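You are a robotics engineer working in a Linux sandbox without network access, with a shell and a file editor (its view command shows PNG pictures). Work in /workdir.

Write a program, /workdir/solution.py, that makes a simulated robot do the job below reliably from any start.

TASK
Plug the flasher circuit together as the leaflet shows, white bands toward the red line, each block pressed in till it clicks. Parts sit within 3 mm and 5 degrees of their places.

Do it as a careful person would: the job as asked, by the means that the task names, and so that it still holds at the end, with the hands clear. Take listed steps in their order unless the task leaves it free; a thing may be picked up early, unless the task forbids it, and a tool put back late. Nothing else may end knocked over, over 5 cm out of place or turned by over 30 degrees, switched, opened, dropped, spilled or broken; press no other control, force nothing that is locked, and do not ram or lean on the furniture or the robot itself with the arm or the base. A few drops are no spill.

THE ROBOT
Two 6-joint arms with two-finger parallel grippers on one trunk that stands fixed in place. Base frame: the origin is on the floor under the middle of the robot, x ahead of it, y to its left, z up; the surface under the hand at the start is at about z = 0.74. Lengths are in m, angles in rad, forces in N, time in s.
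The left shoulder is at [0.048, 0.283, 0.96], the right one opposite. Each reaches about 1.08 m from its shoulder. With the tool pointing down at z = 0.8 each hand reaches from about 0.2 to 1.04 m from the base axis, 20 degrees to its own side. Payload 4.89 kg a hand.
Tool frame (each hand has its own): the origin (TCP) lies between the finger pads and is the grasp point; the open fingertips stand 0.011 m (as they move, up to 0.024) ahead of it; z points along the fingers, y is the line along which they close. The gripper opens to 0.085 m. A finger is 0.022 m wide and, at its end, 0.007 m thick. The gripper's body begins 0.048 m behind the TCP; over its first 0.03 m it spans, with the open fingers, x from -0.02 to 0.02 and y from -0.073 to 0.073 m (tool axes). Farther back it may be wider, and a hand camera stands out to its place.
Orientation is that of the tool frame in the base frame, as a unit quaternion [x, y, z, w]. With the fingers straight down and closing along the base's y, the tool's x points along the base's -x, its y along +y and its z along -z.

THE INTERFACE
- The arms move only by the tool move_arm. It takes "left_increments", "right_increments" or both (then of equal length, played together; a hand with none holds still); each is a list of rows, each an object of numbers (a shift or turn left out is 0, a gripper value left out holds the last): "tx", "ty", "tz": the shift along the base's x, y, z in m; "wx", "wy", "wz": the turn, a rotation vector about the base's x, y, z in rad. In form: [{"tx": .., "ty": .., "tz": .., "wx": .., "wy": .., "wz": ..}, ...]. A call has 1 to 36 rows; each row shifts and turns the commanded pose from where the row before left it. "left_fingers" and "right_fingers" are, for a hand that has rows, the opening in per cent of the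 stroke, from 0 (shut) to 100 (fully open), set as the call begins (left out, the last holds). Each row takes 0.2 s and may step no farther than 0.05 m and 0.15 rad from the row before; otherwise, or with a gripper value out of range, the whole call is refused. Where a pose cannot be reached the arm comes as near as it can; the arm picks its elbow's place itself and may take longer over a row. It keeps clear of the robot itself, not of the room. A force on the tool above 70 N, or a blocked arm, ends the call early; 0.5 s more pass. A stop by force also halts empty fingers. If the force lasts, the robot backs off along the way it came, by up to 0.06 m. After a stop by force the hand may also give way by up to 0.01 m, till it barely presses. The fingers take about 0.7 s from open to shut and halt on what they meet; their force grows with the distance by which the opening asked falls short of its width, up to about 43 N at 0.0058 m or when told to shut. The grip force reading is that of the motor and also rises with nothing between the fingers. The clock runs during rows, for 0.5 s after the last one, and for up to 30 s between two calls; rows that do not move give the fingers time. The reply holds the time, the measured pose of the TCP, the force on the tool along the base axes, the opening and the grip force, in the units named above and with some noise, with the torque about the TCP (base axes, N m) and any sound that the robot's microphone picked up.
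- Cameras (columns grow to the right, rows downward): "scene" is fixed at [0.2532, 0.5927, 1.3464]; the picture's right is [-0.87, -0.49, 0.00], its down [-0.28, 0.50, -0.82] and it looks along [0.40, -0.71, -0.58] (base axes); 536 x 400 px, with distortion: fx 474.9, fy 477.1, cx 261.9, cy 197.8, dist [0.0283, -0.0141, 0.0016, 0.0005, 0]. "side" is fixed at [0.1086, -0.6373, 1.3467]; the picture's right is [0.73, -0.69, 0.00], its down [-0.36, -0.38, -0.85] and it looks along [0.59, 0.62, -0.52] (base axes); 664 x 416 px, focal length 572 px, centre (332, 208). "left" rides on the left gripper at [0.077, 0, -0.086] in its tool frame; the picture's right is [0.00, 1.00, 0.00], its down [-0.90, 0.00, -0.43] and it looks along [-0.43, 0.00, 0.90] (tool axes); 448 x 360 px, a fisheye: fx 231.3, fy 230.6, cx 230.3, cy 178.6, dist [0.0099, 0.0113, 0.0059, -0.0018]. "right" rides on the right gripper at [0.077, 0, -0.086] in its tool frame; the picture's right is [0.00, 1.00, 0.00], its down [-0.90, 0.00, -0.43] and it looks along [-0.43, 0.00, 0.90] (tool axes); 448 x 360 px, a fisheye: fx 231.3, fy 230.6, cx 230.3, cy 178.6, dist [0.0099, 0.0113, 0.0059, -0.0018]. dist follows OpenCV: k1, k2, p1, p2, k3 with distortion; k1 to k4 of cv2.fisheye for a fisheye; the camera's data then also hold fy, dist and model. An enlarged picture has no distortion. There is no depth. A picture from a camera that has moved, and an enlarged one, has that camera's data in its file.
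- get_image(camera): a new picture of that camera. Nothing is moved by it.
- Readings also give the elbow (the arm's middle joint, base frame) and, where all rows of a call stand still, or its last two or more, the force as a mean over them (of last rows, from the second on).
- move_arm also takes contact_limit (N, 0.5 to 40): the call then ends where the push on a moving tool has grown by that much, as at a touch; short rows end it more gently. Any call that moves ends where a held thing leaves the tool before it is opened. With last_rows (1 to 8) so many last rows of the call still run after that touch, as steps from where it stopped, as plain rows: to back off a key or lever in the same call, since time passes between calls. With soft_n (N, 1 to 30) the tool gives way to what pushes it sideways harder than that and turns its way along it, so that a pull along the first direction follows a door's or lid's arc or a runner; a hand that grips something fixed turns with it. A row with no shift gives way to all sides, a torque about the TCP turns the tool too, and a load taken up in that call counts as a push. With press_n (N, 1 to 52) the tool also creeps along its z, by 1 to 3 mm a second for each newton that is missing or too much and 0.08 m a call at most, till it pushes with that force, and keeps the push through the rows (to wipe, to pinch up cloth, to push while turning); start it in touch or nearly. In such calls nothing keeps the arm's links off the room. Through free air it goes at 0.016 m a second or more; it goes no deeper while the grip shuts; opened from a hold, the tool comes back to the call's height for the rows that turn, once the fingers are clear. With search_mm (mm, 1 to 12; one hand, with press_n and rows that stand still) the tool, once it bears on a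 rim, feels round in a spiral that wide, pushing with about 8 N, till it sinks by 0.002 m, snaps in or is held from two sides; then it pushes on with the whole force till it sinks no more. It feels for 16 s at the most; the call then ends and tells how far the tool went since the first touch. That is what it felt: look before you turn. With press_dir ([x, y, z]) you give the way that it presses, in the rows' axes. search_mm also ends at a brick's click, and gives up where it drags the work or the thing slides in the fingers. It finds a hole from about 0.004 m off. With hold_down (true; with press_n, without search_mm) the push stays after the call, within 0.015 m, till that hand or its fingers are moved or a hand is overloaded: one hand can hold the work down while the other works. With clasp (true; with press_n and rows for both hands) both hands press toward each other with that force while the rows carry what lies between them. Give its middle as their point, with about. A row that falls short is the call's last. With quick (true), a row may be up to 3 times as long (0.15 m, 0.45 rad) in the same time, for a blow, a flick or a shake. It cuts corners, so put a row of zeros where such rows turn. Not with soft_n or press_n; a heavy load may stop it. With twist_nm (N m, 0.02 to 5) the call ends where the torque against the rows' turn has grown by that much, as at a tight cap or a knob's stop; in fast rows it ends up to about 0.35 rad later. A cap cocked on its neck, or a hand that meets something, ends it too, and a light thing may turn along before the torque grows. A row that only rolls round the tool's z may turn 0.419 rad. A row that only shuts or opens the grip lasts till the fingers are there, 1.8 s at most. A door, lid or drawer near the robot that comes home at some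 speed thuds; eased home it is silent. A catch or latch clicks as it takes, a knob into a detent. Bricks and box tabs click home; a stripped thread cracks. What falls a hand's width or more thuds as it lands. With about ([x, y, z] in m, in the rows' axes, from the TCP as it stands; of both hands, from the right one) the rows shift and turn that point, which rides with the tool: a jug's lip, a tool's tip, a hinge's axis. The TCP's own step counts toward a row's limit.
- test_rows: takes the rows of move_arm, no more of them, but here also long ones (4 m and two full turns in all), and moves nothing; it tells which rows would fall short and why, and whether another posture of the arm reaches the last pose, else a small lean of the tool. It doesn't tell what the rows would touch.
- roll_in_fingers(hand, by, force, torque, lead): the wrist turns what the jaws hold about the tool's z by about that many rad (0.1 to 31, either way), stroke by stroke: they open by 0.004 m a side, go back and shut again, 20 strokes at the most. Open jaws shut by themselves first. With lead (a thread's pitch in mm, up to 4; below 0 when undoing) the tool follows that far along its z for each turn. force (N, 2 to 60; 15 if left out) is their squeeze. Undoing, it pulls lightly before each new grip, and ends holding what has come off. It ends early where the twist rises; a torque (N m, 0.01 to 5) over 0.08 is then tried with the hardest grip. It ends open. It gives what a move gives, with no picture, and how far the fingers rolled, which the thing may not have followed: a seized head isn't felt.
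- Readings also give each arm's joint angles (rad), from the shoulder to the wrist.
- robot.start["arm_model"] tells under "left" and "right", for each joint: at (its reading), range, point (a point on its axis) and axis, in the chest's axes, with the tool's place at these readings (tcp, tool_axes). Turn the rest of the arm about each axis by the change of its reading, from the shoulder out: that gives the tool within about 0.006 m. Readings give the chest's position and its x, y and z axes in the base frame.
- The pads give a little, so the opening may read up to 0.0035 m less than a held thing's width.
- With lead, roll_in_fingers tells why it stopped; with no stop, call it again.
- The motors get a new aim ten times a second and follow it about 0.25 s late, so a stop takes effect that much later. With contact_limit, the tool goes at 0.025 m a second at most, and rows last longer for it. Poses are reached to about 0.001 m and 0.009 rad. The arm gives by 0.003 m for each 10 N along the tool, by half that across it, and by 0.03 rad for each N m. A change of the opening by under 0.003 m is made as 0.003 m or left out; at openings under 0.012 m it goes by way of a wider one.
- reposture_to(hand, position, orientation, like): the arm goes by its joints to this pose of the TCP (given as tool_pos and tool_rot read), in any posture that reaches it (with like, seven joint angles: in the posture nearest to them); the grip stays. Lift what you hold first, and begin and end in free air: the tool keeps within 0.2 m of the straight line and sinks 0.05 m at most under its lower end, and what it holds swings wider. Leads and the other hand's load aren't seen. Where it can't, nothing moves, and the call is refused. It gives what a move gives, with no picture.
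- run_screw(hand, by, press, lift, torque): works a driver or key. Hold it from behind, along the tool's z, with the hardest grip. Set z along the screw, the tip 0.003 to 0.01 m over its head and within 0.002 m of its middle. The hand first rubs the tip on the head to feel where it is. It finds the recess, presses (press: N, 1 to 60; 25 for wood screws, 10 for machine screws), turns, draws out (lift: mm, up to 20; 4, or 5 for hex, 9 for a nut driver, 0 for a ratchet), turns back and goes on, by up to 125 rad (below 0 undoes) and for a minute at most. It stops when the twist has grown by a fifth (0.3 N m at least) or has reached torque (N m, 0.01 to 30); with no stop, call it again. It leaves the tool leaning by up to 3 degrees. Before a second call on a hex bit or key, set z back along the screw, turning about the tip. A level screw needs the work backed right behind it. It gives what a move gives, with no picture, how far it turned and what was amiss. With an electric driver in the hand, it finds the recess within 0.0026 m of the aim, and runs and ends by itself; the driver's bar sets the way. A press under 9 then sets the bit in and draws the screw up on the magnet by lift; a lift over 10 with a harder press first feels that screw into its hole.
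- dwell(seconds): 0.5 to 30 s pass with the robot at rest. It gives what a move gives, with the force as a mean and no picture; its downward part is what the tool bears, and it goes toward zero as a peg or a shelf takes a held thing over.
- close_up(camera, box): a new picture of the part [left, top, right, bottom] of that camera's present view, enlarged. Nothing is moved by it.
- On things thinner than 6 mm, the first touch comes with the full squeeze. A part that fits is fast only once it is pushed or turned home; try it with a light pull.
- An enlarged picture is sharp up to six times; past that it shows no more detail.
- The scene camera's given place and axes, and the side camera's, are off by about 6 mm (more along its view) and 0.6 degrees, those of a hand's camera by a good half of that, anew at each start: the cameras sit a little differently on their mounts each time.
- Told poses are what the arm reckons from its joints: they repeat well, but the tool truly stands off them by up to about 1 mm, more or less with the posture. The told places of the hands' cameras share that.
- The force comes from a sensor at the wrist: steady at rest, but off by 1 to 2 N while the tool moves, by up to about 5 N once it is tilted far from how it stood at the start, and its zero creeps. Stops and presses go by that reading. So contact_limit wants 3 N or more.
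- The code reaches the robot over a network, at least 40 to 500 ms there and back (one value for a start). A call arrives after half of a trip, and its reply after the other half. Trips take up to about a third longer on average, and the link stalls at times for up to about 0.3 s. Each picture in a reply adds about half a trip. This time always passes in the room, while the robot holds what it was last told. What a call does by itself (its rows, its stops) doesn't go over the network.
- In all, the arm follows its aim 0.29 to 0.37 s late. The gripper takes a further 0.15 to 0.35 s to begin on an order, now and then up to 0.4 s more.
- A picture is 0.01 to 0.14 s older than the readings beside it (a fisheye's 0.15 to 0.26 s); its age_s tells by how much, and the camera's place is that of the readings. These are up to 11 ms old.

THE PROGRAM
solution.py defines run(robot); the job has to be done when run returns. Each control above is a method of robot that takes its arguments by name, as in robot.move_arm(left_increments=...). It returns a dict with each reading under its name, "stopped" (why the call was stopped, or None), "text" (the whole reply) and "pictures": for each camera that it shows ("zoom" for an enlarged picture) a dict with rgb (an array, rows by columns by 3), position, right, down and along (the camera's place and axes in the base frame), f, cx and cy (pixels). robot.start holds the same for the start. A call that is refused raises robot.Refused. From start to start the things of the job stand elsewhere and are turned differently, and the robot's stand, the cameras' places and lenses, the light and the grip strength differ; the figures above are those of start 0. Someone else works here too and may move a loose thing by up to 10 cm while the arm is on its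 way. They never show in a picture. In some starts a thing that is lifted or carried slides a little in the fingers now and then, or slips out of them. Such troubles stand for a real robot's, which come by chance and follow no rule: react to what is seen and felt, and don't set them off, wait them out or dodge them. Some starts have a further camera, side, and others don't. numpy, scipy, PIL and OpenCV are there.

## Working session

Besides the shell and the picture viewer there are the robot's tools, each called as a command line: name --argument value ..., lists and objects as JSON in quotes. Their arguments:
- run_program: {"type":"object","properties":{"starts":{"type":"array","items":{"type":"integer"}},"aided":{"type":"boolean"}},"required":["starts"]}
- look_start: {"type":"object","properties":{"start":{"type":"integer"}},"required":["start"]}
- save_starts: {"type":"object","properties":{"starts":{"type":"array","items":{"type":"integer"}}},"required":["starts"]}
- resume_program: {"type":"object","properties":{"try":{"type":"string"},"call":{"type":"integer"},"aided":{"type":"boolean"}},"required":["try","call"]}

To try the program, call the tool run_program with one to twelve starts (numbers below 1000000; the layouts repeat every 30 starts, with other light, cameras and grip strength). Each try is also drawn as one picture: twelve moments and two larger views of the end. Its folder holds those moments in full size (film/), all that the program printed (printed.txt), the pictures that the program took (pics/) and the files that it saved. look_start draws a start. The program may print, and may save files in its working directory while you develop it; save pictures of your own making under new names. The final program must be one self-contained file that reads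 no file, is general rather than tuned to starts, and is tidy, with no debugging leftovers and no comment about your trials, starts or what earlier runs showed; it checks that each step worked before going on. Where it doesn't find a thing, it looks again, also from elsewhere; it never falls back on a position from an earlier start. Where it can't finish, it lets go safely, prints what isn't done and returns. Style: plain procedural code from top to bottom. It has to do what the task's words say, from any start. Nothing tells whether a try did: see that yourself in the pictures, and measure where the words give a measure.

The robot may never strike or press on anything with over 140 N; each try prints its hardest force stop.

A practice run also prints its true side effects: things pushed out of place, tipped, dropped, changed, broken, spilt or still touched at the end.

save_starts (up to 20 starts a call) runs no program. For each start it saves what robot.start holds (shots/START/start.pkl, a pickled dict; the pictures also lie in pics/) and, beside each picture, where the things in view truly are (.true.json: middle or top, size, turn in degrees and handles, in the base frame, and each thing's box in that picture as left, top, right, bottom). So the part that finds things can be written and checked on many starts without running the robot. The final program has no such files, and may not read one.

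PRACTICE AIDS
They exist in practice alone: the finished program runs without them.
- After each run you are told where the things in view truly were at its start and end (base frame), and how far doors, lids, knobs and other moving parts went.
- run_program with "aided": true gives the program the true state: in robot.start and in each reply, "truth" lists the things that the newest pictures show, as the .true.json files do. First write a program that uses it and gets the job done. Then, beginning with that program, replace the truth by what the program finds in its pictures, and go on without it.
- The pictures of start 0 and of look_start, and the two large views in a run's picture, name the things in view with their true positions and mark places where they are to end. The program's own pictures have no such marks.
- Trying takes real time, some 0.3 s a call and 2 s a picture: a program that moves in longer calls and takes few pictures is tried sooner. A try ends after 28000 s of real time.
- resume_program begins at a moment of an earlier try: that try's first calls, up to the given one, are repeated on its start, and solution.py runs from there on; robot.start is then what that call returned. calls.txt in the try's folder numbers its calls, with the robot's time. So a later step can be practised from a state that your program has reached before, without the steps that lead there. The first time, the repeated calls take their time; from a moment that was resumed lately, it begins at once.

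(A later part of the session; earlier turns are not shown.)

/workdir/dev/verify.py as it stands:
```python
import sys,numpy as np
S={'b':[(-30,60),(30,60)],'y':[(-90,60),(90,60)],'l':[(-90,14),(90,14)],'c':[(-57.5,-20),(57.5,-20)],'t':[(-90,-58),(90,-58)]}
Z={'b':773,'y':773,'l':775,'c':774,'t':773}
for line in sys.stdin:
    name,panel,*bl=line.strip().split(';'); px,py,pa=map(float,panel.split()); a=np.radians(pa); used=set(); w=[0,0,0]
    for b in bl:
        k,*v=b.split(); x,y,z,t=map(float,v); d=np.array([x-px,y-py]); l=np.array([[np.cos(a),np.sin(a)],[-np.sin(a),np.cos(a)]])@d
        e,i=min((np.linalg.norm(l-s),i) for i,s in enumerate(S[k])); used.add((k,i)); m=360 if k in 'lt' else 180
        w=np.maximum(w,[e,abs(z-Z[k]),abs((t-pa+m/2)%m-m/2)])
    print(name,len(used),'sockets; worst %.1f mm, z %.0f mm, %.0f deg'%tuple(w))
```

run_program --starts '[120,121,122,123,124,125,126,127,128]'

```text
start 120: the program ran to its end; ended at 1175 s after 541 calls; force stops 0; side effects: none; picture: runs/024_start120/film.png
truly, at the start (base frame, m): plug-in panel middle [0.674, 0.021, 0.759], turned -90.0 degrees; blue resistor block middle [0.523, 0.074, 0.749], turned 178.0 degrees; capacitor block middle [0.75, 0.201, 0.749], turned -102.0 degrees; lamp block middle [0.505, -0.04, 0.749], turned 4.0 degrees; transistor block middle [0.509, 0.193, 0.749], turned -139.0 degrees; yellow resistor block middle [0.816, 0.221, 0.749], turned -53.0 degrees; yellow resistor block middle [0.592, -0.148, 0.765], turned -73.0 degrees; transistor block middle [0.656, -0.362, 0.749], turned 108.0 degrees; lamp block middle [0.763, -0.158, 0.749], turned 16.0 degrees; capacitor block middle [0.763, -0.247, 0.749], turned 113.0 degrees; blue resistor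 block middle [0.536, -0.22, 0.749], turned -23.0 degrees; purple resistor block middle [0.612, -0.282, 0.765], turned -90.0 degrees; purple resistor block middle [0.682, 0.25, 0.765], turned -90.0 degrees; block holder middle [0.647, -0.23, 0.748], turned -90.0 degrees; block holder middle [0.647, 0.25, 0.748], turned -90.0 degrees; solder spool middle [0.657, -0.615, 0.755], turned -90.0 degrees
truly, at the end (base frame, m): plug-in panel middle [0.674, 0.02, 0.759], turned -90.0 degrees; blue resistor block middle [0.734, -0.01, 0.773], turned 90.0 degrees; capacitor block middle [0.654, -0.038, 0.774], turned 90.0 degrees; lamp block middle [0.688, 0.11, 0.775], turned -90.0 degrees; transistor block middle [0.615, -0.07, 0.773], turned -90.0 degrees; yellow resistor block middle [0.734, 0.11, 0.773], turned 90.0 degrees; yellow resistor block middle [0.733, -0.07, 0.773], turned -90.0 degrees; transistor block middle [0.616, 0.11, 0.773], turned -90.0 degrees; lamp block middle [0.687, -0.07, 0.775], turned -90.0 degrees; capacitor block middle [0.654, 0.078, 0.774], turned -90.0 degrees; blue resistor block middle [0.734, 0.05, 0.773], turned -90.0 degrees; yellow test lead middle [0.554, 0.585, 0.743]; yellow banana plug middle [0.65, 0.559, 0.746], turned -90.0 degrees; solder spool middle [0.657, -0.615, 0.755], turned -90.0 degrees; yellow banana plug middle [0.65, 0.611, 0.746], turned -90.0 degrees; purple resistor block middle [0.612, -0.282, 0.765], turned -90.0 degrees
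All blocks are plugged in.

start 121: the program ran to its end; ended at 1315 s after 658 calls; force stops 0; side effects: none; picture: runs/024_start121/film.png
truly, at the start (base frame, m): plug-in panel middle [0.634, -0.002, 0.759], turned -88.0 degrees; blue resistor block middle [0.467, 0.192, 0.749], turned -89.0 degrees; capacitor block middle [0.464, 0.282, 0.749], turned -24.0 degrees; lamp block middle [0.72, 0.192, 0.749], turned 172.0 degrees; transistor block middle [0.495, 0.34, 0.749], turned 168.0 degrees; yellow resistor block middle [0.802, 0.307, 0.749], turned -85.0 degrees; yellow resistor block middle [0.757, -0.359, 0.749], turned -112.0 degrees; transistor block middle [0.721, -0.221, 0.749], turned 67.0 degrees; lamp block middle [0.448, -0.015, 0.749], turned 127.0 degrees; capacitor block middle [0.531, -0.324, 0.749], turned 34.0 degrees; blue resistor block middle [0.783, -0.285, 0.749], turned -10.0 degrees; purple resistor block middle [0.562, -0.282, 0.765], turned -90.0 degrees; block holder middle [0.597, -0.23, 0.748], turned -90.0 degrees; purple resistor block middle [0.632, 0.25, 0.765], turned -90.0 degrees; block holder middle [0.597, 0.25, 0.748], turned -90.0 degrees; leaflet middle [0.865, 0.009, 0.873], turned -91.0 degrees
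truly, at the end (base frame, m): plug-in panel middle [0.633, -0.002, 0.759], turned -88.0 degrees; blue resistor block middle [0.694, -0.03, 0.773], turned -88.0 degrees; capacitor block middle [0.615, -0.061, 0.774], turned -88.0 degrees; lamp block middle [0.651, -0.092, 0.775], turned -88.0 degrees; transistor block middle [0.579, -0.095, 0.773], turned -87.0 degrees; yellow resistor block middle [0.697, -0.09, 0.773], turned 92.0 degrees; yellow resistor block middle [0.69, 0.09, 0.773], turned -88.0 degrees; transistor block middle [0.572, 0.085, 0.773], turned -88.0 degrees; lamp block middle [0.644, 0.088, 0.775], turned -88.0 degrees; capacitor block middle [0.611, 0.055, 0.774], turned 92.0 degrees; blue resistor block middle [0.692, 0.03, 0.773], turned -88.0 degrees; yellow test lead middle [0.505, 0.585, 0.743]; yellow banana plug middle [0.6, 0.559, 0.746], turned -90.0 degrees; solder spool middle [0.607, -0.615, 0.755], turned -90.0 degrees; yellow banana plug middle [0.6, 0.611, 0.746], turned -90.0 degrees; purple resistor block middle [0.562, -0.282, 0.765], turned -90.0 degrees
A blue block left the fingers before it was home; looking for it again.
A blue block left the fingers before it was home; looking for it again.
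All blocks are plugged in.

start 122: the program ran to its end; ended at 1121 s after 553 calls; force stops 0; side effects: none; picture: runs/024_start122/film.png
truly, at the start (base frame, m): plug-in panel middle [0.671, -0.006, 0.759], turned -90.0 degrees; blue resistor block middle [0.496, 0.269, 0.749], turned 93.0 degrees; capacitor block middle [0.637, 0.426, 0.749], turned -122.0 degrees; lamp block middle [0.742, 0.382, 0.749], turned -8.0 degrees; transistor block middle [0.56, 0.403, 0.749], turned -121.0 degrees; yellow resistor block middle [0.51, 0.193, 0.749], turned 141.0 degrees; yellow resistor block middle [0.521, -0.053, 0.749], turned -26.0 degrees; transistor block middle [0.743, -0.319, 0.749], turned -94.0 degrees; lamp block middle [0.613, -0.339, 0.749], turned 106.0 degrees; capacitor block middle [0.797, -0.236, 0.749], turned -110.0 degrees; blue resistor block middle [0.508, -0.178, 0.749], turned -3.0 degrees; purple resistor block middle [0.612, -0.282, 0.765], turned -90.0 degrees; purple resistor block middle [0.682, 0.25, 0.765], turned -90.0 degrees; block holder middle [0.647, -0.23, 0.748], turned -90.0 degrees; block holder middle [0.647, 0.25, 0.748], turned -90.0 degrees; yellow banana plug middle [0.65, 0.559, 0.746], turned -90.0 degrees
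truly, at the end (base frame, m): plug-in panel middle [0.669, -0.005, 0.759], turned -89.0 degrees; blue resistor block middle [0.729, -0.034, 0.773], turned 91.0 degrees; capacitor block middle [0.65, -0.063, 0.774], turned -89.0 degrees; lamp block middle [0.684, -0.095, 0.775], turned -90.0 degrees; transistor block middle [0.612, -0.096, 0.773], turned -89.0 degrees; yellow resistor block middle [0.73, -0.094, 0.773], turned 91.0 degrees; yellow resistor block middle [0.727, 0.086, 0.773], turned -90.0 degrees; transistor block middle [0.609, 0.084, 0.773], turned -89.0 degrees; lamp block middle [0.681, 0.085, 0.775], turned -89.0 degrees; capacitor block middle [0.648, 0.053, 0.774], turned -89.0 degrees; blue resistor block middle [0.728, 0.026, 0.773], turned -89.0 degrees; yellow test lead middle [0.555, 0.585, 0.743]; yellow banana plug middle [0.65, 0.559, 0.746], turned -90.0 degrees; solder spool middle [0.657, -0.615, 0.755], turned -90.0 degrees; yellow banana plug middle [0.65, 0.611, 0.746], turned -90.0 degrees; purple resistor block middle [0.612, -0.282, 0.765], turned -90.0 degrees
All blocks are plugged in.

start 123: the program ran to its end; ended at 1226 s after 548 calls; force stops 0; side effects: none; picture: runs/024_start123/film.png
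truly, at the start (base frame, m): plug-in panel middle [0.69, -0.088, 0.759], turned -88.0 degrees; blue resistor block middle [0.665, 0.332, 0.749], turned -39.0 degrees; capacitor block middle [0.488, -0.011, 0.749], turned -106.0 degrees; lamp block middle [0.632, 0.251, 0.749], turned 94.0 degrees; transistor block middle [0.53, 0.24, 0.749], turned -9.0 degrees; yellow resistor block middle [0.501, 0.131, 0.749], turned -126.0 degrees; yellow resistor block middle [0.612, -0.278, 0.765], turned -90.0 degrees; transistor block middle [0.522, -0.414, 0.749], turned 172.0 degrees; lamp block middle [0.505, -0.232, 0.749], turned 3.0 degrees; capacitor block middle [0.77, -0.282, 0.749], turned -95.0 degrees; blue resistor block middle [0.527, -0.306, 0.749], turned 49.0 degrees; purple resistor block middle [0.682, 0.15, 0.765], turned -90.0 degrees; block holder middle [0.647, 0.15, 0.748], turned -90.0 degrees; purple resistor block middle [0.612, -0.382, 0.765], turned -90.0 degrees; block holder middle [0.647, -0.33, 0.748], turned -90.0 degrees; solder spool middle [0.657, -0.715, 0.755], turned -90.0 degrees
truly, at the end (base frame, m): plug-in panel middle [0.69, -0.088, 0.759], turned -88.0 degrees; blue resistor block middle [0.751, -0.116, 0.773], turned 92.0 degrees; capacitor block middle [0.669, -0.03, 0.774], turned 91.0 degrees; lamp block middle [0.702, 0.003, 0.775], turned -89.0 degrees; transistor block middle [0.635, -0.179, 0.773], turned -88.0 degrees; yellow resistor block middle [0.748, 0.004, 0.773], turned 92.0 degrees; yellow resistor block middle [0.753, -0.176, 0.773], turned -88.0 degrees; transistor block middle [0.63, 0.001, 0.773], turned -88.0 degrees; lamp block middle [0.707, -0.177, 0.775], turned -88.0 degrees; capacitor block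 middle [0.672, -0.146, 0.774], turned 91.0 degrees; blue resistor block middle [0.749, -0.056, 0.773], turned -88.0 degrees; yellow test lead middle [0.554, 0.485, 0.743]; purple resistor block middle [0.612, -0.382, 0.765], turned -90.0 degrees; yellow banana plug middle [0.65, 0.459, 0.746], turned -90.0 degrees; yellow banana plug middle [0.65, 0.511, 0.746], turned -90.0 degrees; block holder middle [0.647, -0.33, 0.748], turned -90.0 degrees
All blocks are plugged in.

start 124: the program ran to its end; ended at 1057 s after 569 calls; force stops 0; side effects: none; picture: runs/024_start124/film.png
truly, at the start (base frame, m): plug-in panel middle [0.641, -0.04, 0.759], turned -95.0 degrees; blue resistor block middle [0.516, 0.312, 0.749], turned 8.0 degrees; capacitor block middle [0.676, 0.356, 0.749], turned -88.0 degrees; lamp block middle [0.597, 0.312, 0.749], turned -139.0 degrees; transistor block middle [0.74, 0.229, 0.749], turned -93.0 degrees; yellow resistor block middle [0.523, 0.172, 0.749], turned -41.0 degrees; yellow resistor block middle [0.518, -0.231, 0.749], turned 174.0 degrees; transistor block middle [0.729, -0.377, 0.749], turned -168.0 degrees; lamp block middle [0.736, -0.225, 0.749], turned 143.0 degrees; capacitor block middle [0.777, -0.301, 0.749], turned 125.0 degrees; blue resistor block middle [0.509, -0.314, 0.749], turned 13.0 degrees; purple resistor block middle [0.612, -0.332, 0.765], turned -90.0 degrees; purple resistor block middle [0.682, 0.2, 0.765], turned -90.0 degrees; block holder middle [0.647, -0.28, 0.748], turned -90.0 degrees; block holder middle [0.647, 0.2, 0.748], turned -90.0 degrees; yellow banana plug middle [0.65, 0.509, 0.746], turned -90.0 degrees
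truly, at the end (base frame, m): plug-in panel middle [0.641, -0.04, 0.759], turned -95.0 degrees; blue resistor block middle [0.698, -0.076, 0.773], turned 85.0 degrees; capacitor block middle [0.616, -0.096, 0.774], turned 85.0 degrees; lamp block middle [0.647, -0.131, 0.775], turned -95.0 degrees; transistor block middle [0.575, -0.125, 0.773], turned -95.0 degrees; yellow resistor block middle [0.693, -0.135, 0.773], turned 85.0 degrees; yellow resistor block middle [0.709, 0.044, 0.773], turned -95.0 degrees; transistor block middle [0.592, 0.055, 0.773], turned -96.0 degrees; lamp block middle [0.663, 0.048, 0.775], turned -96.0 degrees; capacitor block middle [0.626, 0.019, 0.774], turned -95.0 degrees; blue resistor block middle [0.704, -0.016, 0.773], turned -95.0 degrees; yellow test lead middle [0.555, 0.535, 0.743]; yellow banana plug middle [0.65, 0.509, 0.746], turned -90.0 degrees; purple resistor block middle [0.612, -0.332, 0.765], turned -90.0 degrees; yellow banana plug middle [0.65, 0.561, 0.746], turned -90.0 degrees; solder spool middle [0.657, -0.665, 0.755], turned -90.0 degrees
All blocks are plugged in.

start 125: the program ran to its end; ended at 1151 s after 610 calls; force stops 0; side effects: none; picture: runs/024_start125/film.png
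truly, at the start (base frame, m): plug-in panel middle [0.667, -0.04, 0.759], turned -90.0 degrees; blue resistor block middle [0.517, 0.128, 0.749], turned -73.0 degrees; capacitor block middle [0.535, 0.27, 0.749], turned 14.0 degrees; lamp block middle [0.508, 0.045, 0.749], turned 16.0 degrees; transistor block middle [0.564, 0.348, 0.749], turned 88.0 degrees; yellow resistor block middle [0.493, -0.033, 0.749], turned -75.0 degrees; yellow resistor block middle [0.503, -0.214, 0.749], turned 180.0 degrees; transistor block middle [0.572, -0.413, 0.749], turned 88.0 degrees; lamp block middle [0.699, -0.378, 0.749], turned 30.0 degrees; capacitor block middle [0.51, -0.293, 0.749], turned 145.0 degrees; blue resistor block middle [0.846, -0.334, 0.749], turned -159.0 degrees; purple resistor block middle [0.682, 0.2, 0.765], turned -90.0 degrees; purple resistor block middle [0.612, -0.332, 0.765], turned -90.0 degrees; block holder middle [0.647, 0.2, 0.748], turned -90.0 degrees; block holder middle [0.647, -0.28, 0.748], turned -90.0 degrees; yellow banana plug middle [0.65, 0.509, 0.746], turned -90.0 degrees
truly, at the end (base frame, m): plug-in panel middle [0.666, -0.039, 0.759], turned -90.0 degrees; blue resistor block middle [0.726, -0.069, 0.773], turned 90.0 degrees; capacitor block middle [0.646, -0.097, 0.774], turned -90.0 degrees; lamp block middle [0.68, -0.129, 0.775], turned -90.0 degrees; transistor block middle [0.608, -0.13, 0.773], turned -90.0 degrees; yellow resistor block middle [0.726, 0.051, 0.773], turned -89.0 degrees; yellow resistor block middle [0.726, -0.129, 0.773], turned -90.0 degrees; transistor block middle [0.608, 0.05, 0.773], turned -90.0 degrees; lamp block middle [0.68, 0.051, 0.775], turned -90.0 degrees; capacitor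 block middle [0.646, 0.019, 0.774], turned 90.0 degrees; blue resistor block middle [0.726, -0.009, 0.773], turned -90.0 degrees; yellow test lead middle [0.554, 0.535, 0.743]; yellow banana plug middle [0.65, 0.509, 0.746], turned -90.0 degrees; purple resistor block middle [0.612, -0.332, 0.765], turned -90.0 degrees; yellow banana plug middle [0.65, 0.561, 0.746], turned -90.0 degrees; solder spool middle [0.657, -0.665, 0.755], turned -90.0 degrees
All blocks are plugged in.

start 126: the program ran to its end; ended at 1177 s after 572 calls; force stops 0; side effects: none; picture: runs/024_start126/film.png
truly, at the start (base frame, m): plug-in panel middle [0.684, -0.045, 0.759], turned -94.0 degrees; blue resistor block middle [0.499, 0.023, 0.749], turned -44.0 degrees; capacitor block middle [0.498, 0.304, 0.749], turned 70.0 degrees; lamp block middle [0.511, 0.137, 0.749], turned 107.0 degrees; transistor block middle [0.781, 0.241, 0.749], turned -69.0 degrees; yellow resistor block middle [0.794, 0.308, 0.749], turned -156.0 degrees; yellow resistor block middle [0.518, -0.072, 0.749], turned -124.0 degrees; transistor block middle [0.518, -0.21, 0.749], turned -26.0 degrees; lamp block middle [0.511, -0.141, 0.749], turned -140.0 degrees; capacitor block middle [0.642, -0.397, 0.749], turned -113.0 degrees; blue resistor block middle [0.78, -0.292, 0.749], turned 60.0 degrees; purple resistor block middle [0.682, 0.2, 0.765], turned -90.0 degrees; block holder middle [0.647, 0.2, 0.748], turned -90.0 degrees; yellow banana plug middle [0.65, 0.509, 0.746], turned -90.0 degrees; purple resistor block middle [0.612, -0.332, 0.765], turned -90.0 degrees; block holder middle [0.647, -0.28, 0.748], turned -90.0 degrees
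truly, at the end (base frame, m): plug-in panel middle [0.682, -0.046, 0.759], turned -94.0 degrees; blue resistor block middle [0.74, -0.08, 0.773], turned 86.0 degrees; capacitor block middle [0.659, -0.103, 0.774], turned 86.0 degrees; lamp block middle [0.69, -0.137, 0.775], turned -94.0 degrees; transistor block middle [0.618, -0.132, 0.773], turned -94.0 degrees; yellow resistor block middle [0.736, -0.14, 0.773], turned 86.0 degrees; yellow resistor block middle [0.748, 0.04, 0.773], turned -94.0 degrees; transistor block middle [0.631, 0.048, 0.773], turned -94.0 degrees; lamp block middle [0.703, 0.043, 0.775], turned -94.0 degrees; capacitor block middle [0.666, 0.013, 0.774], turned -94.0 degrees; blue resistor block middle [0.744, -0.02, 0.773], turned -94.0 degrees; yellow test lead middle [0.555, 0.535, 0.743]; yellow banana plug middle [0.65, 0.509, 0.746], turned -90.0 degrees; purple resistor block middle [0.612, -0.332, 0.765], turned -90.0 degrees; yellow banana plug middle [0.65, 0.561, 0.746], turned -90.0 degrees; solder spool middle [0.657, -0.665, 0.755], turned -90.0 degrees
All blocks are plugged in.

start 127: the program ran to its end; ended at 1325 s after 634 calls; force stops 0; side effects: none; picture: runs/024_start127/film.png
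truly, at the start (base frame, m): plug-in panel middle [0.568, -0.009, 0.759], turned -10.0 degrees; blue resistor block middle [0.468, 0.22, 0.749], turned -11.0 degrees; capacitor block middle [0.473, 0.161, 0.749], turned -68.0 degrees; lamp block middle [0.509, 0.41, 0.749], turned 23.0 degrees; transistor block middle [0.721, 0.176, 0.749], turned -32.0 degrees; yellow resistor block middle [0.662, 0.388, 0.749], turned 137.0 degrees; yellow resistor block middle [0.729, -0.17, 0.749], turned -4.0 degrees; transistor block middle [0.714, -0.305, 0.749], turned 47.0 degrees; lamp block middle [0.681, -0.223, 0.749], turned 102.0 degrees; capacitor block middle [0.493, -0.253, 0.749], turned 84.0 degrees; blue resistor block middle [0.783, -0.277, 0.749], turned 114.0 degrees; purple resistor block middle [0.562, -0.282, 0.765], turned -90.0 degrees; block holder middle [0.597, -0.23, 0.748], turned -90.0 degrees; purple resistor block middle [0.632, 0.25, 0.765], turned -90.0 degrees; block holder middle [0.597, 0.25, 0.748], turned -90.0 degrees; leaflet middle [0.872, 0.0, 0.873], turned -90.0 degrees
truly, at the end (base frame, m): plug-in panel middle [0.567, -0.01, 0.759], turned -10.0 degrees; blue resistor block middle [0.607, 0.044, 0.773], turned 170.0 degrees; capacitor block middle [0.62, -0.039, 0.774], turned -10.0 degrees; lamp block middle [0.658, -0.011, 0.775], turned -10.0 degrees; transistor block middle [0.645, -0.082, 0.773], turned -10.0 degrees; yellow resistor block middle [0.666, 0.034, 0.773], turned 170.0 degrees; yellow resistor block middle [0.489, 0.065, 0.773], turned -10.0 degrees; transistor block middle [0.468, -0.051, 0.773], turned -10.0 degrees; lamp block middle [0.481, 0.02, 0.775], turned -10.0 degrees; capacitor block middle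 [0.506, -0.019, 0.774], turned 170.0 degrees; blue resistor block middle [0.548, 0.055, 0.773], turned -10.0 degrees; yellow test lead middle [0.505, 0.585, 0.743]; yellow banana plug middle [0.6, 0.559, 0.746], turned -90.0 degrees; solder spool middle [0.607, -0.615, 0.755], turned -90.0 degrees; yellow banana plug middle [0.6, 0.611, 0.746], turned -90.0 degrees; purple resistor block middle [0.562, -0.282, 0.765], turned -90.0 degrees
All blocks are plugged in.

start 128: the program ran to its end; ended at 1073 s after 609 calls; force stops 0; side effects: none; picture: runs/024_start128/film.png
truly, at the start (base frame, m): plug-in panel middle [0.623, 0.101, 0.759], turned -89.0 degrees; blue resistor block middle [0.444, 0.408, 0.749], turned -168.0 degrees; capacitor block middle [0.728, 0.276, 0.749], turned -77.0 degrees; lamp block middle [0.605, 0.458, 0.749], turned 147.0 degrees; transistor block middle [0.454, 0.168, 0.749], turned -37.0 degrees; yellow resistor block middle [0.478, 0.292, 0.749], turned 119.0 degrees; yellow resistor block middle [0.477, -0.203, 0.749], turned 29.0 degrees; transistor block middle [0.47, -0.131, 0.749], turned 112.0 degrees; lamp block middle [0.625, -0.234, 0.749], turned -10.0 degrees; capacitor block middle [0.716, -0.212, 0.749], turned 59.0 degrees; blue resistor block middle [0.73, -0.144, 0.749], turned 55.0 degrees; purple resistor block middle [0.632, 0.35, 0.765], turned -90.0 degrees; block holder middle [0.597, 0.35, 0.748], turned -90.0 degrees; purple resistor block middle [0.562, -0.182, 0.765], turned -90.0 degrees; block holder middle [0.597, -0.13, 0.748], turned -90.0 degrees; solder spool middle [0.607, -0.515, 0.755], turned -90.0 degrees
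truly, at the end (base frame, m): plug-in panel middle [0.621, 0.101, 0.759], turned -89.0 degrees; blue resistor block middle [0.682, 0.072, 0.773], turned 91.0 degrees; capacitor block middle [0.602, 0.043, 0.774], turned -89.0 degrees; lamp block middle [0.637, 0.012, 0.775], turned -90.0 degrees; transistor block middle [0.565, 0.01, 0.773], turned -89.0 degrees; yellow resistor block middle [0.683, 0.012, 0.773], turned 90.0 degrees; yellow resistor block middle [0.68, 0.192, 0.773], turned -89.0 degrees; transistor block middle [0.562, 0.19, 0.773], turned -90.0 degrees; lamp block middle [0.634, 0.192, 0.775], turned -89.0 degrees; capacitor block middle [0.6, 0.159, 0.774], turned 90.0 degrees; blue resistor block middle [0.681, 0.132, 0.773], turned -89.0 degrees; stepper motor box middle [0.527, -0.605, 0.764], turned -86.0 degrees; solder spool middle [0.607, -0.515, 0.755], turned -90.0 degrees; purple resistor block middle [0.632, 0.35, 0.765], turned -90.0 degrees; block holder middle [0.597, 0.35, 0.748], turned -90.0 degrees; jumper wire box middle [0.657, -0.605, 0.755], turned -86.0 degrees
A blue block left the fingers before it was home; looking for it again.
All blocks are plugged in.
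```

```bash
cd /workdir; python dev/verify.py <<'E'
120;674 20 -90;b 734 -10 773 90;c 654 -38 774 90;l 688 110 775 -90;t 615 -70 773 -90;y 734 110 773 90;y 733 -70 773 -90;t 616 110 773 -90;l 687 -70 775 -90;c 654 78 774 -90;b 734 50 773 -90
121;633 -2 -88;b 694 -30 773 -88;c 615 -61 774 -88;l 651 -92 775 -88;t 579 -95 773 -87;y 697 -90 773 92;y 690 90 773 -88;t 572 85 773 -88;l 644 88 775 -88;c 611 55 774 92;b 692 30 773 -88
122;669 -5 -89;b 729 -34 773 91;c 650 -63 774 -89;l 684 -95 775 -90;t 612 -96 773 -89;y 730 -94 773 91;y 727 86 773 -90;t 609 84 773 -89;l 681 85 775 -89;c 648 53 774 -89;b 728 26 773 -89
123;690 -88 -88;b 751 -116 773 92;c 669 -30 774 91;l 702 3 775 -89;t 635 -179 773 -88;y 748 4 773 92;y 753 -176 773 -88;t 630 1 773 -88;l 707 -177 775 -88;c 672 -146 774 91;b 749 -56 773 -88
124;641 -40 -95;b 698 -76 773 85;c 616 -96 774 85;l 647 -131 775 -95;t 575 -125 773 -95;y 693 -135 773 85;y 709 44 773 -95;t 592 55 773 -96;l 663 48 775 -96;c 626 19 774 -95;b 704 -16 773 -95
125;666 -39 -90;b 726 -69 773 90;c 646 -97 774 -90;l 680 -129 775 -90;t 608 -130 773 -90;y 726 51 773 -89;y 726 -129 773 -90;t 608 50 773 -90;l 680 51 775 -90;c 646 19 774 90;b 726 -9 773 -90
126;682 -46 -94;b 740 -80 773 86;c 659 -103 774 86;l 690 -137 775 -94;t 618 -132 773 -94;y 736 -140 773 86;y 748 40 773 -94;t 631 48 773 -94;l 703 43 775 -94;c 666 13 774 -94;b 744 -20 773 -94
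127;567 -10 -10;b 607 44 773 170;c 620 -39 774 -10;l 658 -11 775 -10;t 645 -82 773 -10;y 666 34 773 170;y 489 65 773 -10;t 468 -51 773 -10;l 481 20 775 -10;c 506 -19 774 170;b 548 55 773 -10
128;621 101 -89;b 682 72 773 91;c 602 43 774 -89;l 637 12 775 -90;t 565 10 773 -89;y 683 12 773 90;y 680 192 773 -89;t 562 190 773 -90;l 634 192 775 -89;c 600 159 774 90;b 681 132 773 -89
E
```

```text
120 10 sockets; worst 1.0 mm, z 0 mm, 0 deg
121 10 sockets; worst 1.3 mm, z 0 mm, 1 deg
122 10 sockets; worst 0.9 mm, z 0 mm, 1 deg
123 10 sockets; worst 1.6 mm, z 0 mm, 1 deg
124 10 sockets; worst 1.0 mm, z 0 mm, 1 deg
125 10 sockets; worst 1.0 mm, z 0 mm, 1 deg
126 10 sockets; worst 1.4 mm, z 0 mm, 0 deg
127 10 sockets; worst 1.1 mm, z 0 mm, 0 deg
128 10 sockets; worst 1.0 mm, z 0 mm, 1 deg
```

run_program --starts '[129,130,131,132,133,134,135,136,137]'

```text
start 129: the program ran to its end; ended at 1167 s after 579 calls; force stops 0; side effects: none; picture: runs/025_start129/film.png
truly, at the start (base frame, m): plug-in panel middle [0.682, -0.048, 0.759], turned -89.0 degrees; blue resistor block middle [0.8, 0.22, 0.749], turned 141.0 degrees; capacitor block middle [0.514, -0.103, 0.749], turned -107.0 degrees; lamp block middle [0.566, 0.284, 0.768], turned 148.0 degrees; transistor block middle [0.606, 0.342, 0.749], turned -47.0 degrees; yellow resistor block middle [0.531, 0.013, 0.749], turned -103.0 degrees; yellow resistor block middle [0.763, -0.363, 0.749], turned -128.0 degrees; transistor block middle [0.547, -0.314, 0.749], turned -141.0 degrees; lamp block middle [0.682, -0.228, 0.768], turned -90.0 degrees; capacitor block middle [0.502, -0.207, 0.749], turned -150.0 degrees; blue resistor block middle [0.76, -0.288, 0.749], turned -112.0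 degrees; purple resistor block middle [0.612, -0.332, 0.765], turned -90.0 degrees; block holder middle [0.647, -0.28, 0.748], turned -90.0 degrees; purple resistor block middle [0.662, 0.21, 0.765], turned -90.0 degrees; block holder middle [0.627, 0.21, 0.748], turned -90.0 degrees; solder spool middle [0.657, -0.665, 0.755], turned -90.0 degrees
truly, at the end (base frame, m): plug-in panel middle [0.681, -0.049, 0.759], turned -89.0 degrees; blue resistor block middle [0.74, -0.018, 0.773], turned -89.0 degrees; capacitor block middle [0.66, 0.009, 0.774], turned 91.0 degrees; lamp block middle [0.693, 0.041, 0.775], turned -89.0 degrees; transistor block middle [0.624, -0.14, 0.773], turned -89.0 degrees; yellow resistor block middle [0.742, -0.138, 0.773], turned 91.0 degrees; yellow resistor block middle [0.739, 0.042, 0.773], turned -89.0 degrees; transistor block middle [0.621, 0.04, 0.773], turned -89.0 degrees; lamp block middle [0.696, -0.139, 0.775], turned -89.0 degrees; capacitor block middle [0.662, -0.107, 0.774], turned -89.0 degrees; blue resistor block middle [0.741, -0.078, 0.773], turned -89.0 degrees; yellow test lead middle [0.555, 0.535, 0.743]; purple resistor block middle [0.612, -0.332, 0.765], turned -90.0 degrees; solder spool middle [0.657, -0.665, 0.755], turned -90.0 degrees; block holder middle [0.647, -0.28, 0.748], turned -90.0 degrees; stepper motor box middle [0.577, -0.755, 0.764], turned -86.0 degrees
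A blue block left the fingers before it was home; looking for it again.
All blocks are plugged in.

start 130: the program ran to its end; ended at 1148 s after 570 calls; force stops 0; side effects: none; picture: runs/025_start130/film.png
truly, at the start (base frame, m): plug-in panel middle [0.617, 0.11, 0.759], turned -90.0 degrees; blue resistor block middle [0.502, 0.497, 0.749], turned 56.0 degrees; capacitor block middle [0.708, 0.382, 0.749], turned -45.0 degrees; lamp block middle [0.727, 0.283, 0.749], turned 157.0 degrees; transistor block middle [0.761, 0.464, 0.749], turned -80.0 degrees; yellow resistor block middle [0.458, 0.297, 0.749], turned 134.0 degrees; yellow resistor block middle [0.617, -0.236, 0.749], turned 117.0 degrees; transistor block middle [0.443, 0.184, 0.749], turned 100.0 degrees; lamp block middle [0.448, -0.015, 0.749], turned 115.0 degrees; capacitor block middle [0.461, 0.063, 0.749], turned 71.0 degrees; blue resistor block middle [0.457, -0.107, 0.749], turned -95.0 degrees; purple resistor block middle [0.632, 0.35, 0.765], turned -90.0 degrees; block holder middle [0.597, 0.35, 0.748], turned -90.0 degrees; purple resistor block middle [0.562, -0.182, 0.765], turned -90.0 degrees; block holder middle [0.597, -0.13, 0.748], turned -90.0 degrees; leaflet middle [0.872, 0.079, 0.873], turned -90.0 degrees
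truly, at the end (base frame, m): plug-in panel middle [0.616, 0.11, 0.759], turned -90.0 degrees; blue resistor block middle [0.677, 0.08, 0.773], turned 90.0 degrees; capacitor block middle [0.597, 0.052, 0.774], turned -89.0 degrees; lamp block middle [0.631, 0.02, 0.775], turned -90.0 degrees; transistor block middle [0.558, 0.2, 0.773], turned -89.0 degrees; yellow resistor block middle [0.677, 0.02, 0.773], turned 90.0 degrees; yellow resistor block middle [0.676, 0.2, 0.773], turned -90.0 degrees; transistor block middle [0.559, 0.02, 0.773], turned -90.0 degrees; lamp block middle [0.63, 0.2, 0.775], turned -90.0 degrees; capacitor block middle [0.596, 0.168, 0.774], turned -90.0 degrees; blue resistor block middle [0.676, 0.14, 0.773], turned -90.0 degrees; stepper motor box middle [0.527, -0.605, 0.764], turned -86.0 degrees; solder spool middle [0.607, -0.515, 0.755], turned -90.0 degrees; purple resistor block middle [0.632, 0.35, 0.765], turned -90.0 degrees; block holder middle [0.597, 0.35, 0.748], turned -90.0 degrees; jumper wire box middle [0.657, -0.605, 0.755], turned -86.0 degrees
All blocks are plugged in.

start 131: the program ran to its end; ended at 1180 s after 584 calls; force stops 0; side effects: none; picture: runs/025_start131/film.png
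truly, at the start (base frame, m): plug-in panel middle [0.607, 0.018, 0.759], turned 6.0 degrees; blue resistor block middle [0.481, 0.276, 0.749], turned -64.0 degrees; capacitor block middle [0.653, 0.351, 0.749], turned 178.0 degrees; lamp block middle [0.519, 0.388, 0.749], turned 49.0 degrees; transistor block middle [0.681, 0.426, 0.749], turned 42.0 degrees; yellow resistor block middle [0.777, 0.3, 0.749], turned 86.0 degrees; yellow resistor block middle [0.48, -0.314, 0.749], turned 128.0 degrees; transistor block middle [0.48, -0.244, 0.749], turned -32.0 degrees; lamp block middle [0.705, -0.327, 0.749], turned -16.0 degrees; capacitor block middle [0.465, -0.145, 0.749], turned -145.0 degrees; blue resistor block middle [0.763, -0.271, 0.749], turned 159.0 degrees; purple resistor block middle [0.562, -0.282, 0.765], turned -90.0 degrees; block holder middle [0.597, -0.23, 0.748], turned -90.0 degrees; purple resistor block middle [0.632, 0.25, 0.765], turned -90.0 degrees; block holder middle [0.597, 0.25, 0.748], turned -90.0 degrees; solder spool middle [0.607, -0.615, 0.755], turned -90.0 degrees
truly, at the end (base frame, m): plug-in panel middle [0.606, 0.018, 0.759], turned 6.0 degrees; blue resistor block middle [0.57, 0.074, 0.773], turned 6.0 degrees; capacitor block middle [0.55, -0.008, 0.774], turned 6.0 degrees; lamp block middle [0.515, 0.022, 0.775], turned 7.0 degrees; transistor block middle [0.523, -0.05, 0.773], turned 6.0 degrees; yellow resistor block middle [0.51, 0.068, 0.773], turned 6.0 degrees; yellow resistor block middle [0.689, 0.087, 0.773], turned -174.0 degrees; transistor block middle [0.702, -0.03, 0.773], turned 7.0 degrees; lamp block middle [0.694, 0.042, 0.775], turned 6.0 degrees; capacitor block middle [0.666,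 0.004, 0.774], turned -174.0 degrees; blue resistor block middle [0.629, 0.081, 0.773], turned -173.0 degrees; yellow test lead middle [0.504, 0.585, 0.743]; yellow banana plug middle [0.6, 0.559, 0.746], turned -90.0 degrees; solder spool middle [0.607, -0.615, 0.755], turned -90.0 degrees; yellow banana plug middle [0.6, 0.611, 0.746], turned -90.0 degrees; purple resistor block middle [0.562, -0.282, 0.765], turned -90.0 degrees
All blocks are plugged in.

start 132: the program ran to its end; ended at 1084 s after 582 calls; force stops 0; side effects: none; picture: runs/025_start132/film.png
truly, at the start (base frame, m): plug-in panel middle [0.667, 0.06, 0.759], turned -90.0 degrees; blue resistor block middle [0.621, 0.48, 0.749], turned -37.0 degrees; capacitor block middle [0.536, 0.253, 0.749], turned 80.0 degrees; lamp block middle [0.566, 0.355, 0.749], turned 79.0 degrees; transistor block middle [0.8, 0.395, 0.749], turned -82.0 degrees; yellow resistor block middle [0.826, 0.331, 0.749], turned 76.0 degrees; yellow resistor block middle [0.756, -0.202, 0.749], turned -47.0 degrees; transistor block middle [0.514, -0.052, 0.749], turned -13.0 degrees; lamp block middle [0.503, -0.239, 0.749], turned -57.0 degrees; capacitor block middle [0.507, 0.021, 0.749], turned 89.0 degrees; blue resistor block middle [0.752, -0.131, 0.749], turned 98.0 degrees; purple resistor block middle [0.612, -0.232, 0.765], turned -90.0 degrees; block holder middle [0.647, -0.18, 0.748], turned -90.0 degrees; purple resistor block middle [0.682, 0.3, 0.765], turned -90.0 degrees; block holder middle [0.647, 0.3, 0.748], turned -90.0 degrees; leaflet middle [0.914, -0.01, 0.873], turned -93.0 degrees
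truly, at the end (base frame, m): plug-in panel middle [0.666, 0.06, 0.759], turned -90.0 degrees; blue resistor block middle [0.726, 0.03, 0.773], turned 90.0 degrees; capacitor block middle [0.646, 0.002, 0.774], turned -89.0 degrees; lamp block middle [0.68, -0.03, 0.775], turned -90.0 degrees; transistor block middle [0.608, -0.031, 0.773], turned -89.0 degrees; yellow resistor block middle [0.726, -0.03, 0.773], turned 91.0 degrees; yellow resistor block middle [0.725, 0.15, 0.773], turned -90.0 degrees; transistor block middle [0.607, 0.149, 0.773], turned -90.0 degrees; lamp block middle [0.679, 0.15, 0.775], turned -90.0 degrees; capacitor block middle [0.645, 0.118, 0.774], turned -90.0 degrees; blue resistor block middle [0.726, 0.09, 0.773], turned -90.0 degrees; solder spool middle [0.657, -0.565, 0.755], turned -90.0 degrees; stepper motor box middle [0.577, -0.655, 0.764], turned -86.0 degrees; yellow test lead middle [0.555, 0.635, 0.743]; yellow banana plug middle [0.65, 0.609, 0.746], turned -90.0 degrees; block holder middle [0.647, 0.3, 0.748], turned -90.0 degrees
All blocks are plugged in.

start 133: the program ran to its end; ended at 1284 s after 643 calls; force stops 0; side effects: none; picture: runs/025_start133/film.png
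truly, at the start (base frame, m): plug-in panel middle [0.617, 0.06, 0.759], turned -90.0 degrees; blue resistor block middle [0.689, 0.246, 0.749], turned -115.0 degrees; capacitor block middle [0.823, 0.309, 0.749], turned 84.0 degrees; lamp block middle [0.578, 0.399, 0.749], turned -5.0 degrees; transistor block middle [0.681, 0.34, 0.749], turned -87.0 degrees; yellow resistor block middle [0.728, 0.31, 0.749], turned 177.0 degrees; yellow resistor block middle [0.443, -0.085, 0.749], turned -139.0 degrees; transistor block middle [0.52, -0.278, 0.749], turned -98.0 degrees; lamp block middle [0.474, -0.2, 0.749], turned 12.0 degrees; capacitor block middle [0.741, -0.223, 0.749], turned 121.0 degrees; blue resistor block middle [0.692, -0.125, 0.749], turned 112.0 degrees; purple resistor block middle [0.632, 0.3, 0.765], turned -90.0 degrees; block holder middle [0.597, 0.3, 0.748], turned -90.0 degrees; purple resistor block middle [0.562, -0.232, 0.765], turned -90.0 degrees; block holder middle [0.597, -0.18, 0.748], turned -90.0 degrees; leaflet middle [0.86, 0.055, 0.873], turned -87.0 degrees
truly, at the end (base frame, m): plug-in panel middle [0.616, 0.06, 0.759], turned -90.0 degrees; blue resistor block middle [0.676, 0.03, 0.773], turned 90.0 degrees; capacitor block middle [0.596, 0.002, 0.774], turned -90.0 degrees; lamp block middle [0.63, -0.03, 0.775], turned -90.0 degrees; transistor block middle [0.558, -0.03, 0.773], turned -89.0 degrees; yellow resistor block middle [0.676, -0.03, 0.773], turned 90.0 degrees; yellow resistor block middle [0.675, 0.15, 0.773], turned -90.0 degrees; transistor block middle [0.557, 0.15, 0.773], turned -90.0 degrees; lamp block middle [0.629, 0.15, 0.775], turned -90.0 degrees; capacitor block middle [0.595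, 0.118, 0.774], turned -90.0 degrees; blue resistor block middle [0.675, 0.09, 0.773], turned -90.0 degrees; solder spool middle [0.607, -0.565, 0.755], turned -90.0 degrees; stepper motor box middle [0.527, -0.655, 0.764], turned -86.0 degrees; yellow banana plug middle [0.6, 0.609, 0.746], turned -90.0 degrees; purple resistor block middle [0.632, 0.3, 0.765], turned -90.0 degrees; block holder middle [0.597, 0.3, 0.748], turned -90.0 degrees
All blocks are plugged in.

start 134: the program ran to its end; ended at 1123 s after 597 calls; force stops 0; side effects: none; picture: runs/025_start134/film.png
truly, at the start (base frame, m): plug-in panel middle [0.767, 0.06, 0.759], turned -90.0 degrees; blue resistor block middle [0.626, 0.248, 0.749], turned 56.0 degrees; capacitor block middle [0.613, 0.317, 0.749], turned 151.0 degrees; lamp block middle [0.832, 0.426, 0.749], turned -2.0 degrees; transistor block middle [0.861, 0.269, 0.749], turned 2.0 degrees; yellow resistor block middle [0.859, 0.336, 0.749], turned 48.0 degrees; yellow resistor block middle [0.6, -0.116, 0.749], turned -82.0 degrees; transistor block middle [0.846, -0.138, 0.749], turned 117.0 degrees; lamp block middle [0.663, -0.131, 0.749], turned -58.0 degrees; capacitor block middle [0.873, -0.253, 0.749], turned 148.0 degrees; blue resistor block middle [0.635, -0.283, 0.749], turned -92.0 degrees; purple resistor block middle [0.782, 0.3, 0.765], turned -90.0 degrees; purple resistor block middle [0.712, -0.232, 0.765], turned -90.0 degrees; block holder middle [0.747, 0.3, 0.748], turned -90.0 degrees; block holder middle [0.747, -0.18, 0.748], turned -90.0 degrees; solder spool middle [0.757, -0.565, 0.755], turned -90.0 degrees
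truly, at the end (base frame, m): plug-in panel middle [0.766, 0.06, 0.759], turned -90.0 degrees; blue resistor block middle [0.826, 0.03, 0.773], turned 90.0 degrees; capacitor block middle [0.746, 0.002, 0.774], turned 90.0 degrees; lamp block middle [0.78, -0.03, 0.775], turned -90.0 degrees; transistor block middle [0.708, -0.03, 0.773], turned -90.0 degrees; yellow resistor block middle [0.826, -0.03, 0.773], turned 90.0 degrees; yellow resistor block middle [0.827, 0.15, 0.773], turned -90.0 degrees; transistor block middle [0.709, 0.15, 0.773], turned -91.0 degrees; lamp block middle [0.781, 0.15, 0.775], turned -90.0 degrees; capacitor block middle [0.746, 0.118, 0.774], turned -90.0 degrees; blue resistor block middle [0.826, 0.09, 0.773], turned -91.0 degrees; yellow test lead middle [0.654, 0.635, 0.743]; stepper motor box middle [0.677, -0.655, 0.764], turned -86.0 degrees; solder spool middle [0.757, -0.565, 0.755], turned -90.0 degrees; yellow banana plug middle [0.75, 0.609, 0.746], turned -90.0 degrees; block holder middle [0.747, 0.3, 0.748], turned -90.0 degrees
All blocks are plugged in.

start 135: the program ran to its end; ended at 1137 s after 559 calls; force stops 0; side effects: none; picture: runs/025_start135/film.png
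truly, at the start (base frame, m): plug-in panel middle [0.73, -0.081, 0.759], turned -93.0 degrees; blue resistor block middle [0.558, 0.286, 0.749], turned 39.0 degrees; capacitor block middle [0.831, 0.32, 0.749], turned 1.0 degrees; lamp block middle [0.56, 0.134, 0.749], turned 10.0 degrees; transistor block middle [0.894, 0.181, 0.749], turned 5.0 degrees; yellow resistor block middle [0.653, 0.284, 0.749], turned -163.0 degrees; yellow resistor block middle [0.732, -0.441, 0.749], turned 9.0 degrees; transistor block middle [0.816, -0.338, 0.749], turned -35.0 degrees; lamp block middle [0.581, -0.296, 0.749], turned -53.0 degrees; capacitor block middle [0.816, -0.265, 0.749], turned 68.0 degrees; blue resistor block middle [0.548, -0.121, 0.749], turned 164.0 degrees; purple resistor block middle [0.662, -0.382, 0.765], turned -90.0 degrees; block holder middle [0.697, -0.33, 0.748], turned -90.0 degrees; purple resistor block middle [0.732, 0.15, 0.765], turned -90.0 degrees; block holder middle [0.697, 0.15, 0.748], turned -90.0 degrees; leaflet middle [0.969, -0.116, 0.873], turned -92.0 degrees
truly, at the end (base frame, m): plug-in panel middle [0.73, -0.081, 0.759], turned -93.0 degrees; blue resistor block middle [0.788, -0.114, 0.773], turned 87.0 degrees; capacitor block middle [0.707, -0.138, 0.774], turned 87.0 degrees; lamp block middle [0.739, -0.172, 0.775], turned -93.0 degrees; transistor block middle [0.668, -0.168, 0.773], turned -93.0 degrees; yellow resistor block middle [0.785, -0.174, 0.773], turned 87.0 degrees; yellow resistor block middle [0.794, 0.006, 0.773], turned -93.0 degrees; transistor block middle [0.677, 0.012, 0.773], turned -93.0 degrees; lamp block middle [0.749, 0.008, 0.775], turned -93.0 degrees; capacitor block middle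 [0.713, -0.022, 0.774], turned -93.0 degrees; blue resistor block middle [0.791, -0.054, 0.773], turned -93.0 degrees; yellow test lead middle [0.605, 0.485, 0.743]; purple resistor block middle [0.662, -0.382, 0.765], turned -90.0 degrees; yellow banana plug middle [0.7, 0.459, 0.746], turned -90.0 degrees; yellow banana plug middle [0.7, 0.511, 0.746], turned -90.0 degrees; block holder middle [0.697, -0.33, 0.748], turned -90.0 degrees
All blocks are plugged in.

start 136: the program ran to its end; ended at 1109 s after 571 calls; force stops 0; side effects: none; picture: runs/025_start136/film.png
truly, at the start (base frame, m): plug-in panel middle [0.681, -0.04, 0.759], turned -94.0 degrees; blue resistor block middle [0.51, 0.199, 0.749], turned -81.0 degrees; capacitor block middle [0.584, 0.361, 0.749], turned -89.0 degrees; lamp block middle [0.523, 0.002, 0.749], turned 78.0 degrees; transistor block middle [0.506, 0.113, 0.749], turned 13.0 degrees; yellow resistor block middle [0.491, -0.102, 0.749], turned -94.0 degrees; yellow resistor block middle [0.519, -0.214, 0.749], turned 151.0 degrees; transistor block middle [0.634, -0.409, 0.749], turned 76.0 degrees; lamp block middle [0.535, -0.309, 0.749], turned 90.0 degrees; capacitor block middle [0.761, -0.242, 0.749], turned 53.0 degrees; blue resistor block middle [0.809, -0.312, 0.749], turned 64.0 degrees; purple resistor block middle [0.612, -0.332, 0.765], turned -90.0 degrees; block holder middle [0.647, -0.28, 0.748], turned -90.0 degrees; purple resistor block middle [0.682, 0.2, 0.765], turned -90.0 degrees; block holder middle [0.647, 0.2, 0.748], turned -90.0 degrees; solder spool middle [0.657, -0.665, 0.755], turned -90.0 degrees
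truly, at the end (base frame, m): plug-in panel middle [0.681, -0.04, 0.759], turned -94.0 degrees; blue resistor block middle [0.739, -0.075, 0.773], turned 86.0 degrees; capacitor block middle [0.657, -0.097, 0.774], turned 86.0 degrees; lamp block middle [0.688, -0.131, 0.775], turned -94.0 degrees; transistor block middle [0.617, -0.126, 0.773], turned -94.0 degrees; yellow resistor block middle [0.748, 0.045, 0.773], turned -94.0 degrees; yellow resistor block middle [0.734, -0.134, 0.773], turned -94.0 degrees; transistor block middle [0.63, 0.054, 0.773], turned -94.0 degrees; lamp block middle [0.702, 0.048, 0.775], turned -94.0 degrees; capacitor block middle [0.666, 0.019, 0.774], turned -94.0 degrees; blue resistor block middle [0.743, -0.015, 0.773], turned -94.0 degrees; yellow test lead middle [0.554, 0.535, 0.743]; yellow banana plug middle [0.65, 0.509, 0.746], turned -90.0 degrees; purple resistor block middle [0.612, -0.332, 0.765], turned -90.0 degrees; yellow banana plug middle [0.65, 0.561, 0.746], turned -90.0 degrees; solder spool middle [0.657, -0.665, 0.755], turned -90.0 degrees
A yellow block left the fingers before it was home; looking for it again.
All blocks are plugged in.

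start 137: the program ran to its end; ended at 1169 s after 625 calls; force stops 0; side effects: none; picture: runs/025_start137/film.png
truly, at the start (base frame, m): plug-in panel middle [0.667, -0.04, 0.759], turned -90.0 degrees; blue resistor block middle [0.771, 0.165, 0.749], turned -21.0 degrees; capacitor block middle [0.717, 0.323, 0.749], turned -114.0 degrees; lamp block middle [0.845, 0.282, 0.749], turned -171.0 degrees; transistor block middle [0.501, 0.107, 0.749], turned 163.0 degrees; yellow resistor block middle [0.519, 0.28, 0.749], turned 55.0 degrees; yellow resistor block middle [0.521, -0.261, 0.749], turned 137.0 degrees; transistor block middle [0.6, -0.404, 0.749], turned 94.0 degrees; lamp block middle [0.763, -0.312, 0.749], turned -126.0 degrees; capacitor block middle [0.774, -0.377, 0.749], turned -175.0 degrees; blue resistor block middle [0.491, -0.127, 0.749], turned -63.0 degrees; purple resistor block middle [0.682, 0.2, 0.765], turned -90.0 degrees; block holder middle [0.647, 0.2, 0.748], turned -90.0 degrees; purple resistor block middle [0.612, -0.332, 0.765], turned -90.0 degrees; block holder middle [0.647, -0.28, 0.748], turned -90.0 degrees; leaflet middle [0.912, -0.091, 0.873], turned -91.0 degrees
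truly, at the end (base frame, m): plug-in panel middle [0.665, -0.039, 0.759], turned -90.0 degrees; blue resistor block middle [0.725, -0.069, 0.773], turned 90.0 degrees; capacitor block middle [0.645, -0.097, 0.774], turned 90.0 degrees; lamp block middle [0.679, -0.129, 0.775], turned -90.0 degrees; transistor block middle [0.607, -0.129, 0.773], turned -90.0 degrees; yellow resistor block middle [0.725, -0.129, 0.773], turned 91.0 degrees; yellow resistor block middle [0.725, 0.051, 0.773], turned -90.0 degrees; transistor block middle [0.607, 0.051, 0.773], turned -89.0 degrees; lamp block middle [0.679, 0.051, 0.775], turned -90.0 degrees; capacitor block middle [0.645, 0.019, 0.774], turned -90.0 degrees; blue resistor block middle [0.725, -0.009, 0.773], turned -90.0 degrees; yellow test lead middle [0.554, 0.535, 0.743]; yellow banana plug middle [0.65, 0.509, 0.746], turned -90.0 degrees; purple resistor block middle [0.612, -0.332, 0.765], turned -90.0 degrees; solder spool middle [0.657, -0.665, 0.755], turned -90.0 degrees; block holder middle [0.647, -0.28, 0.748], turned -90.0 degrees
All blocks are plugged in.
```

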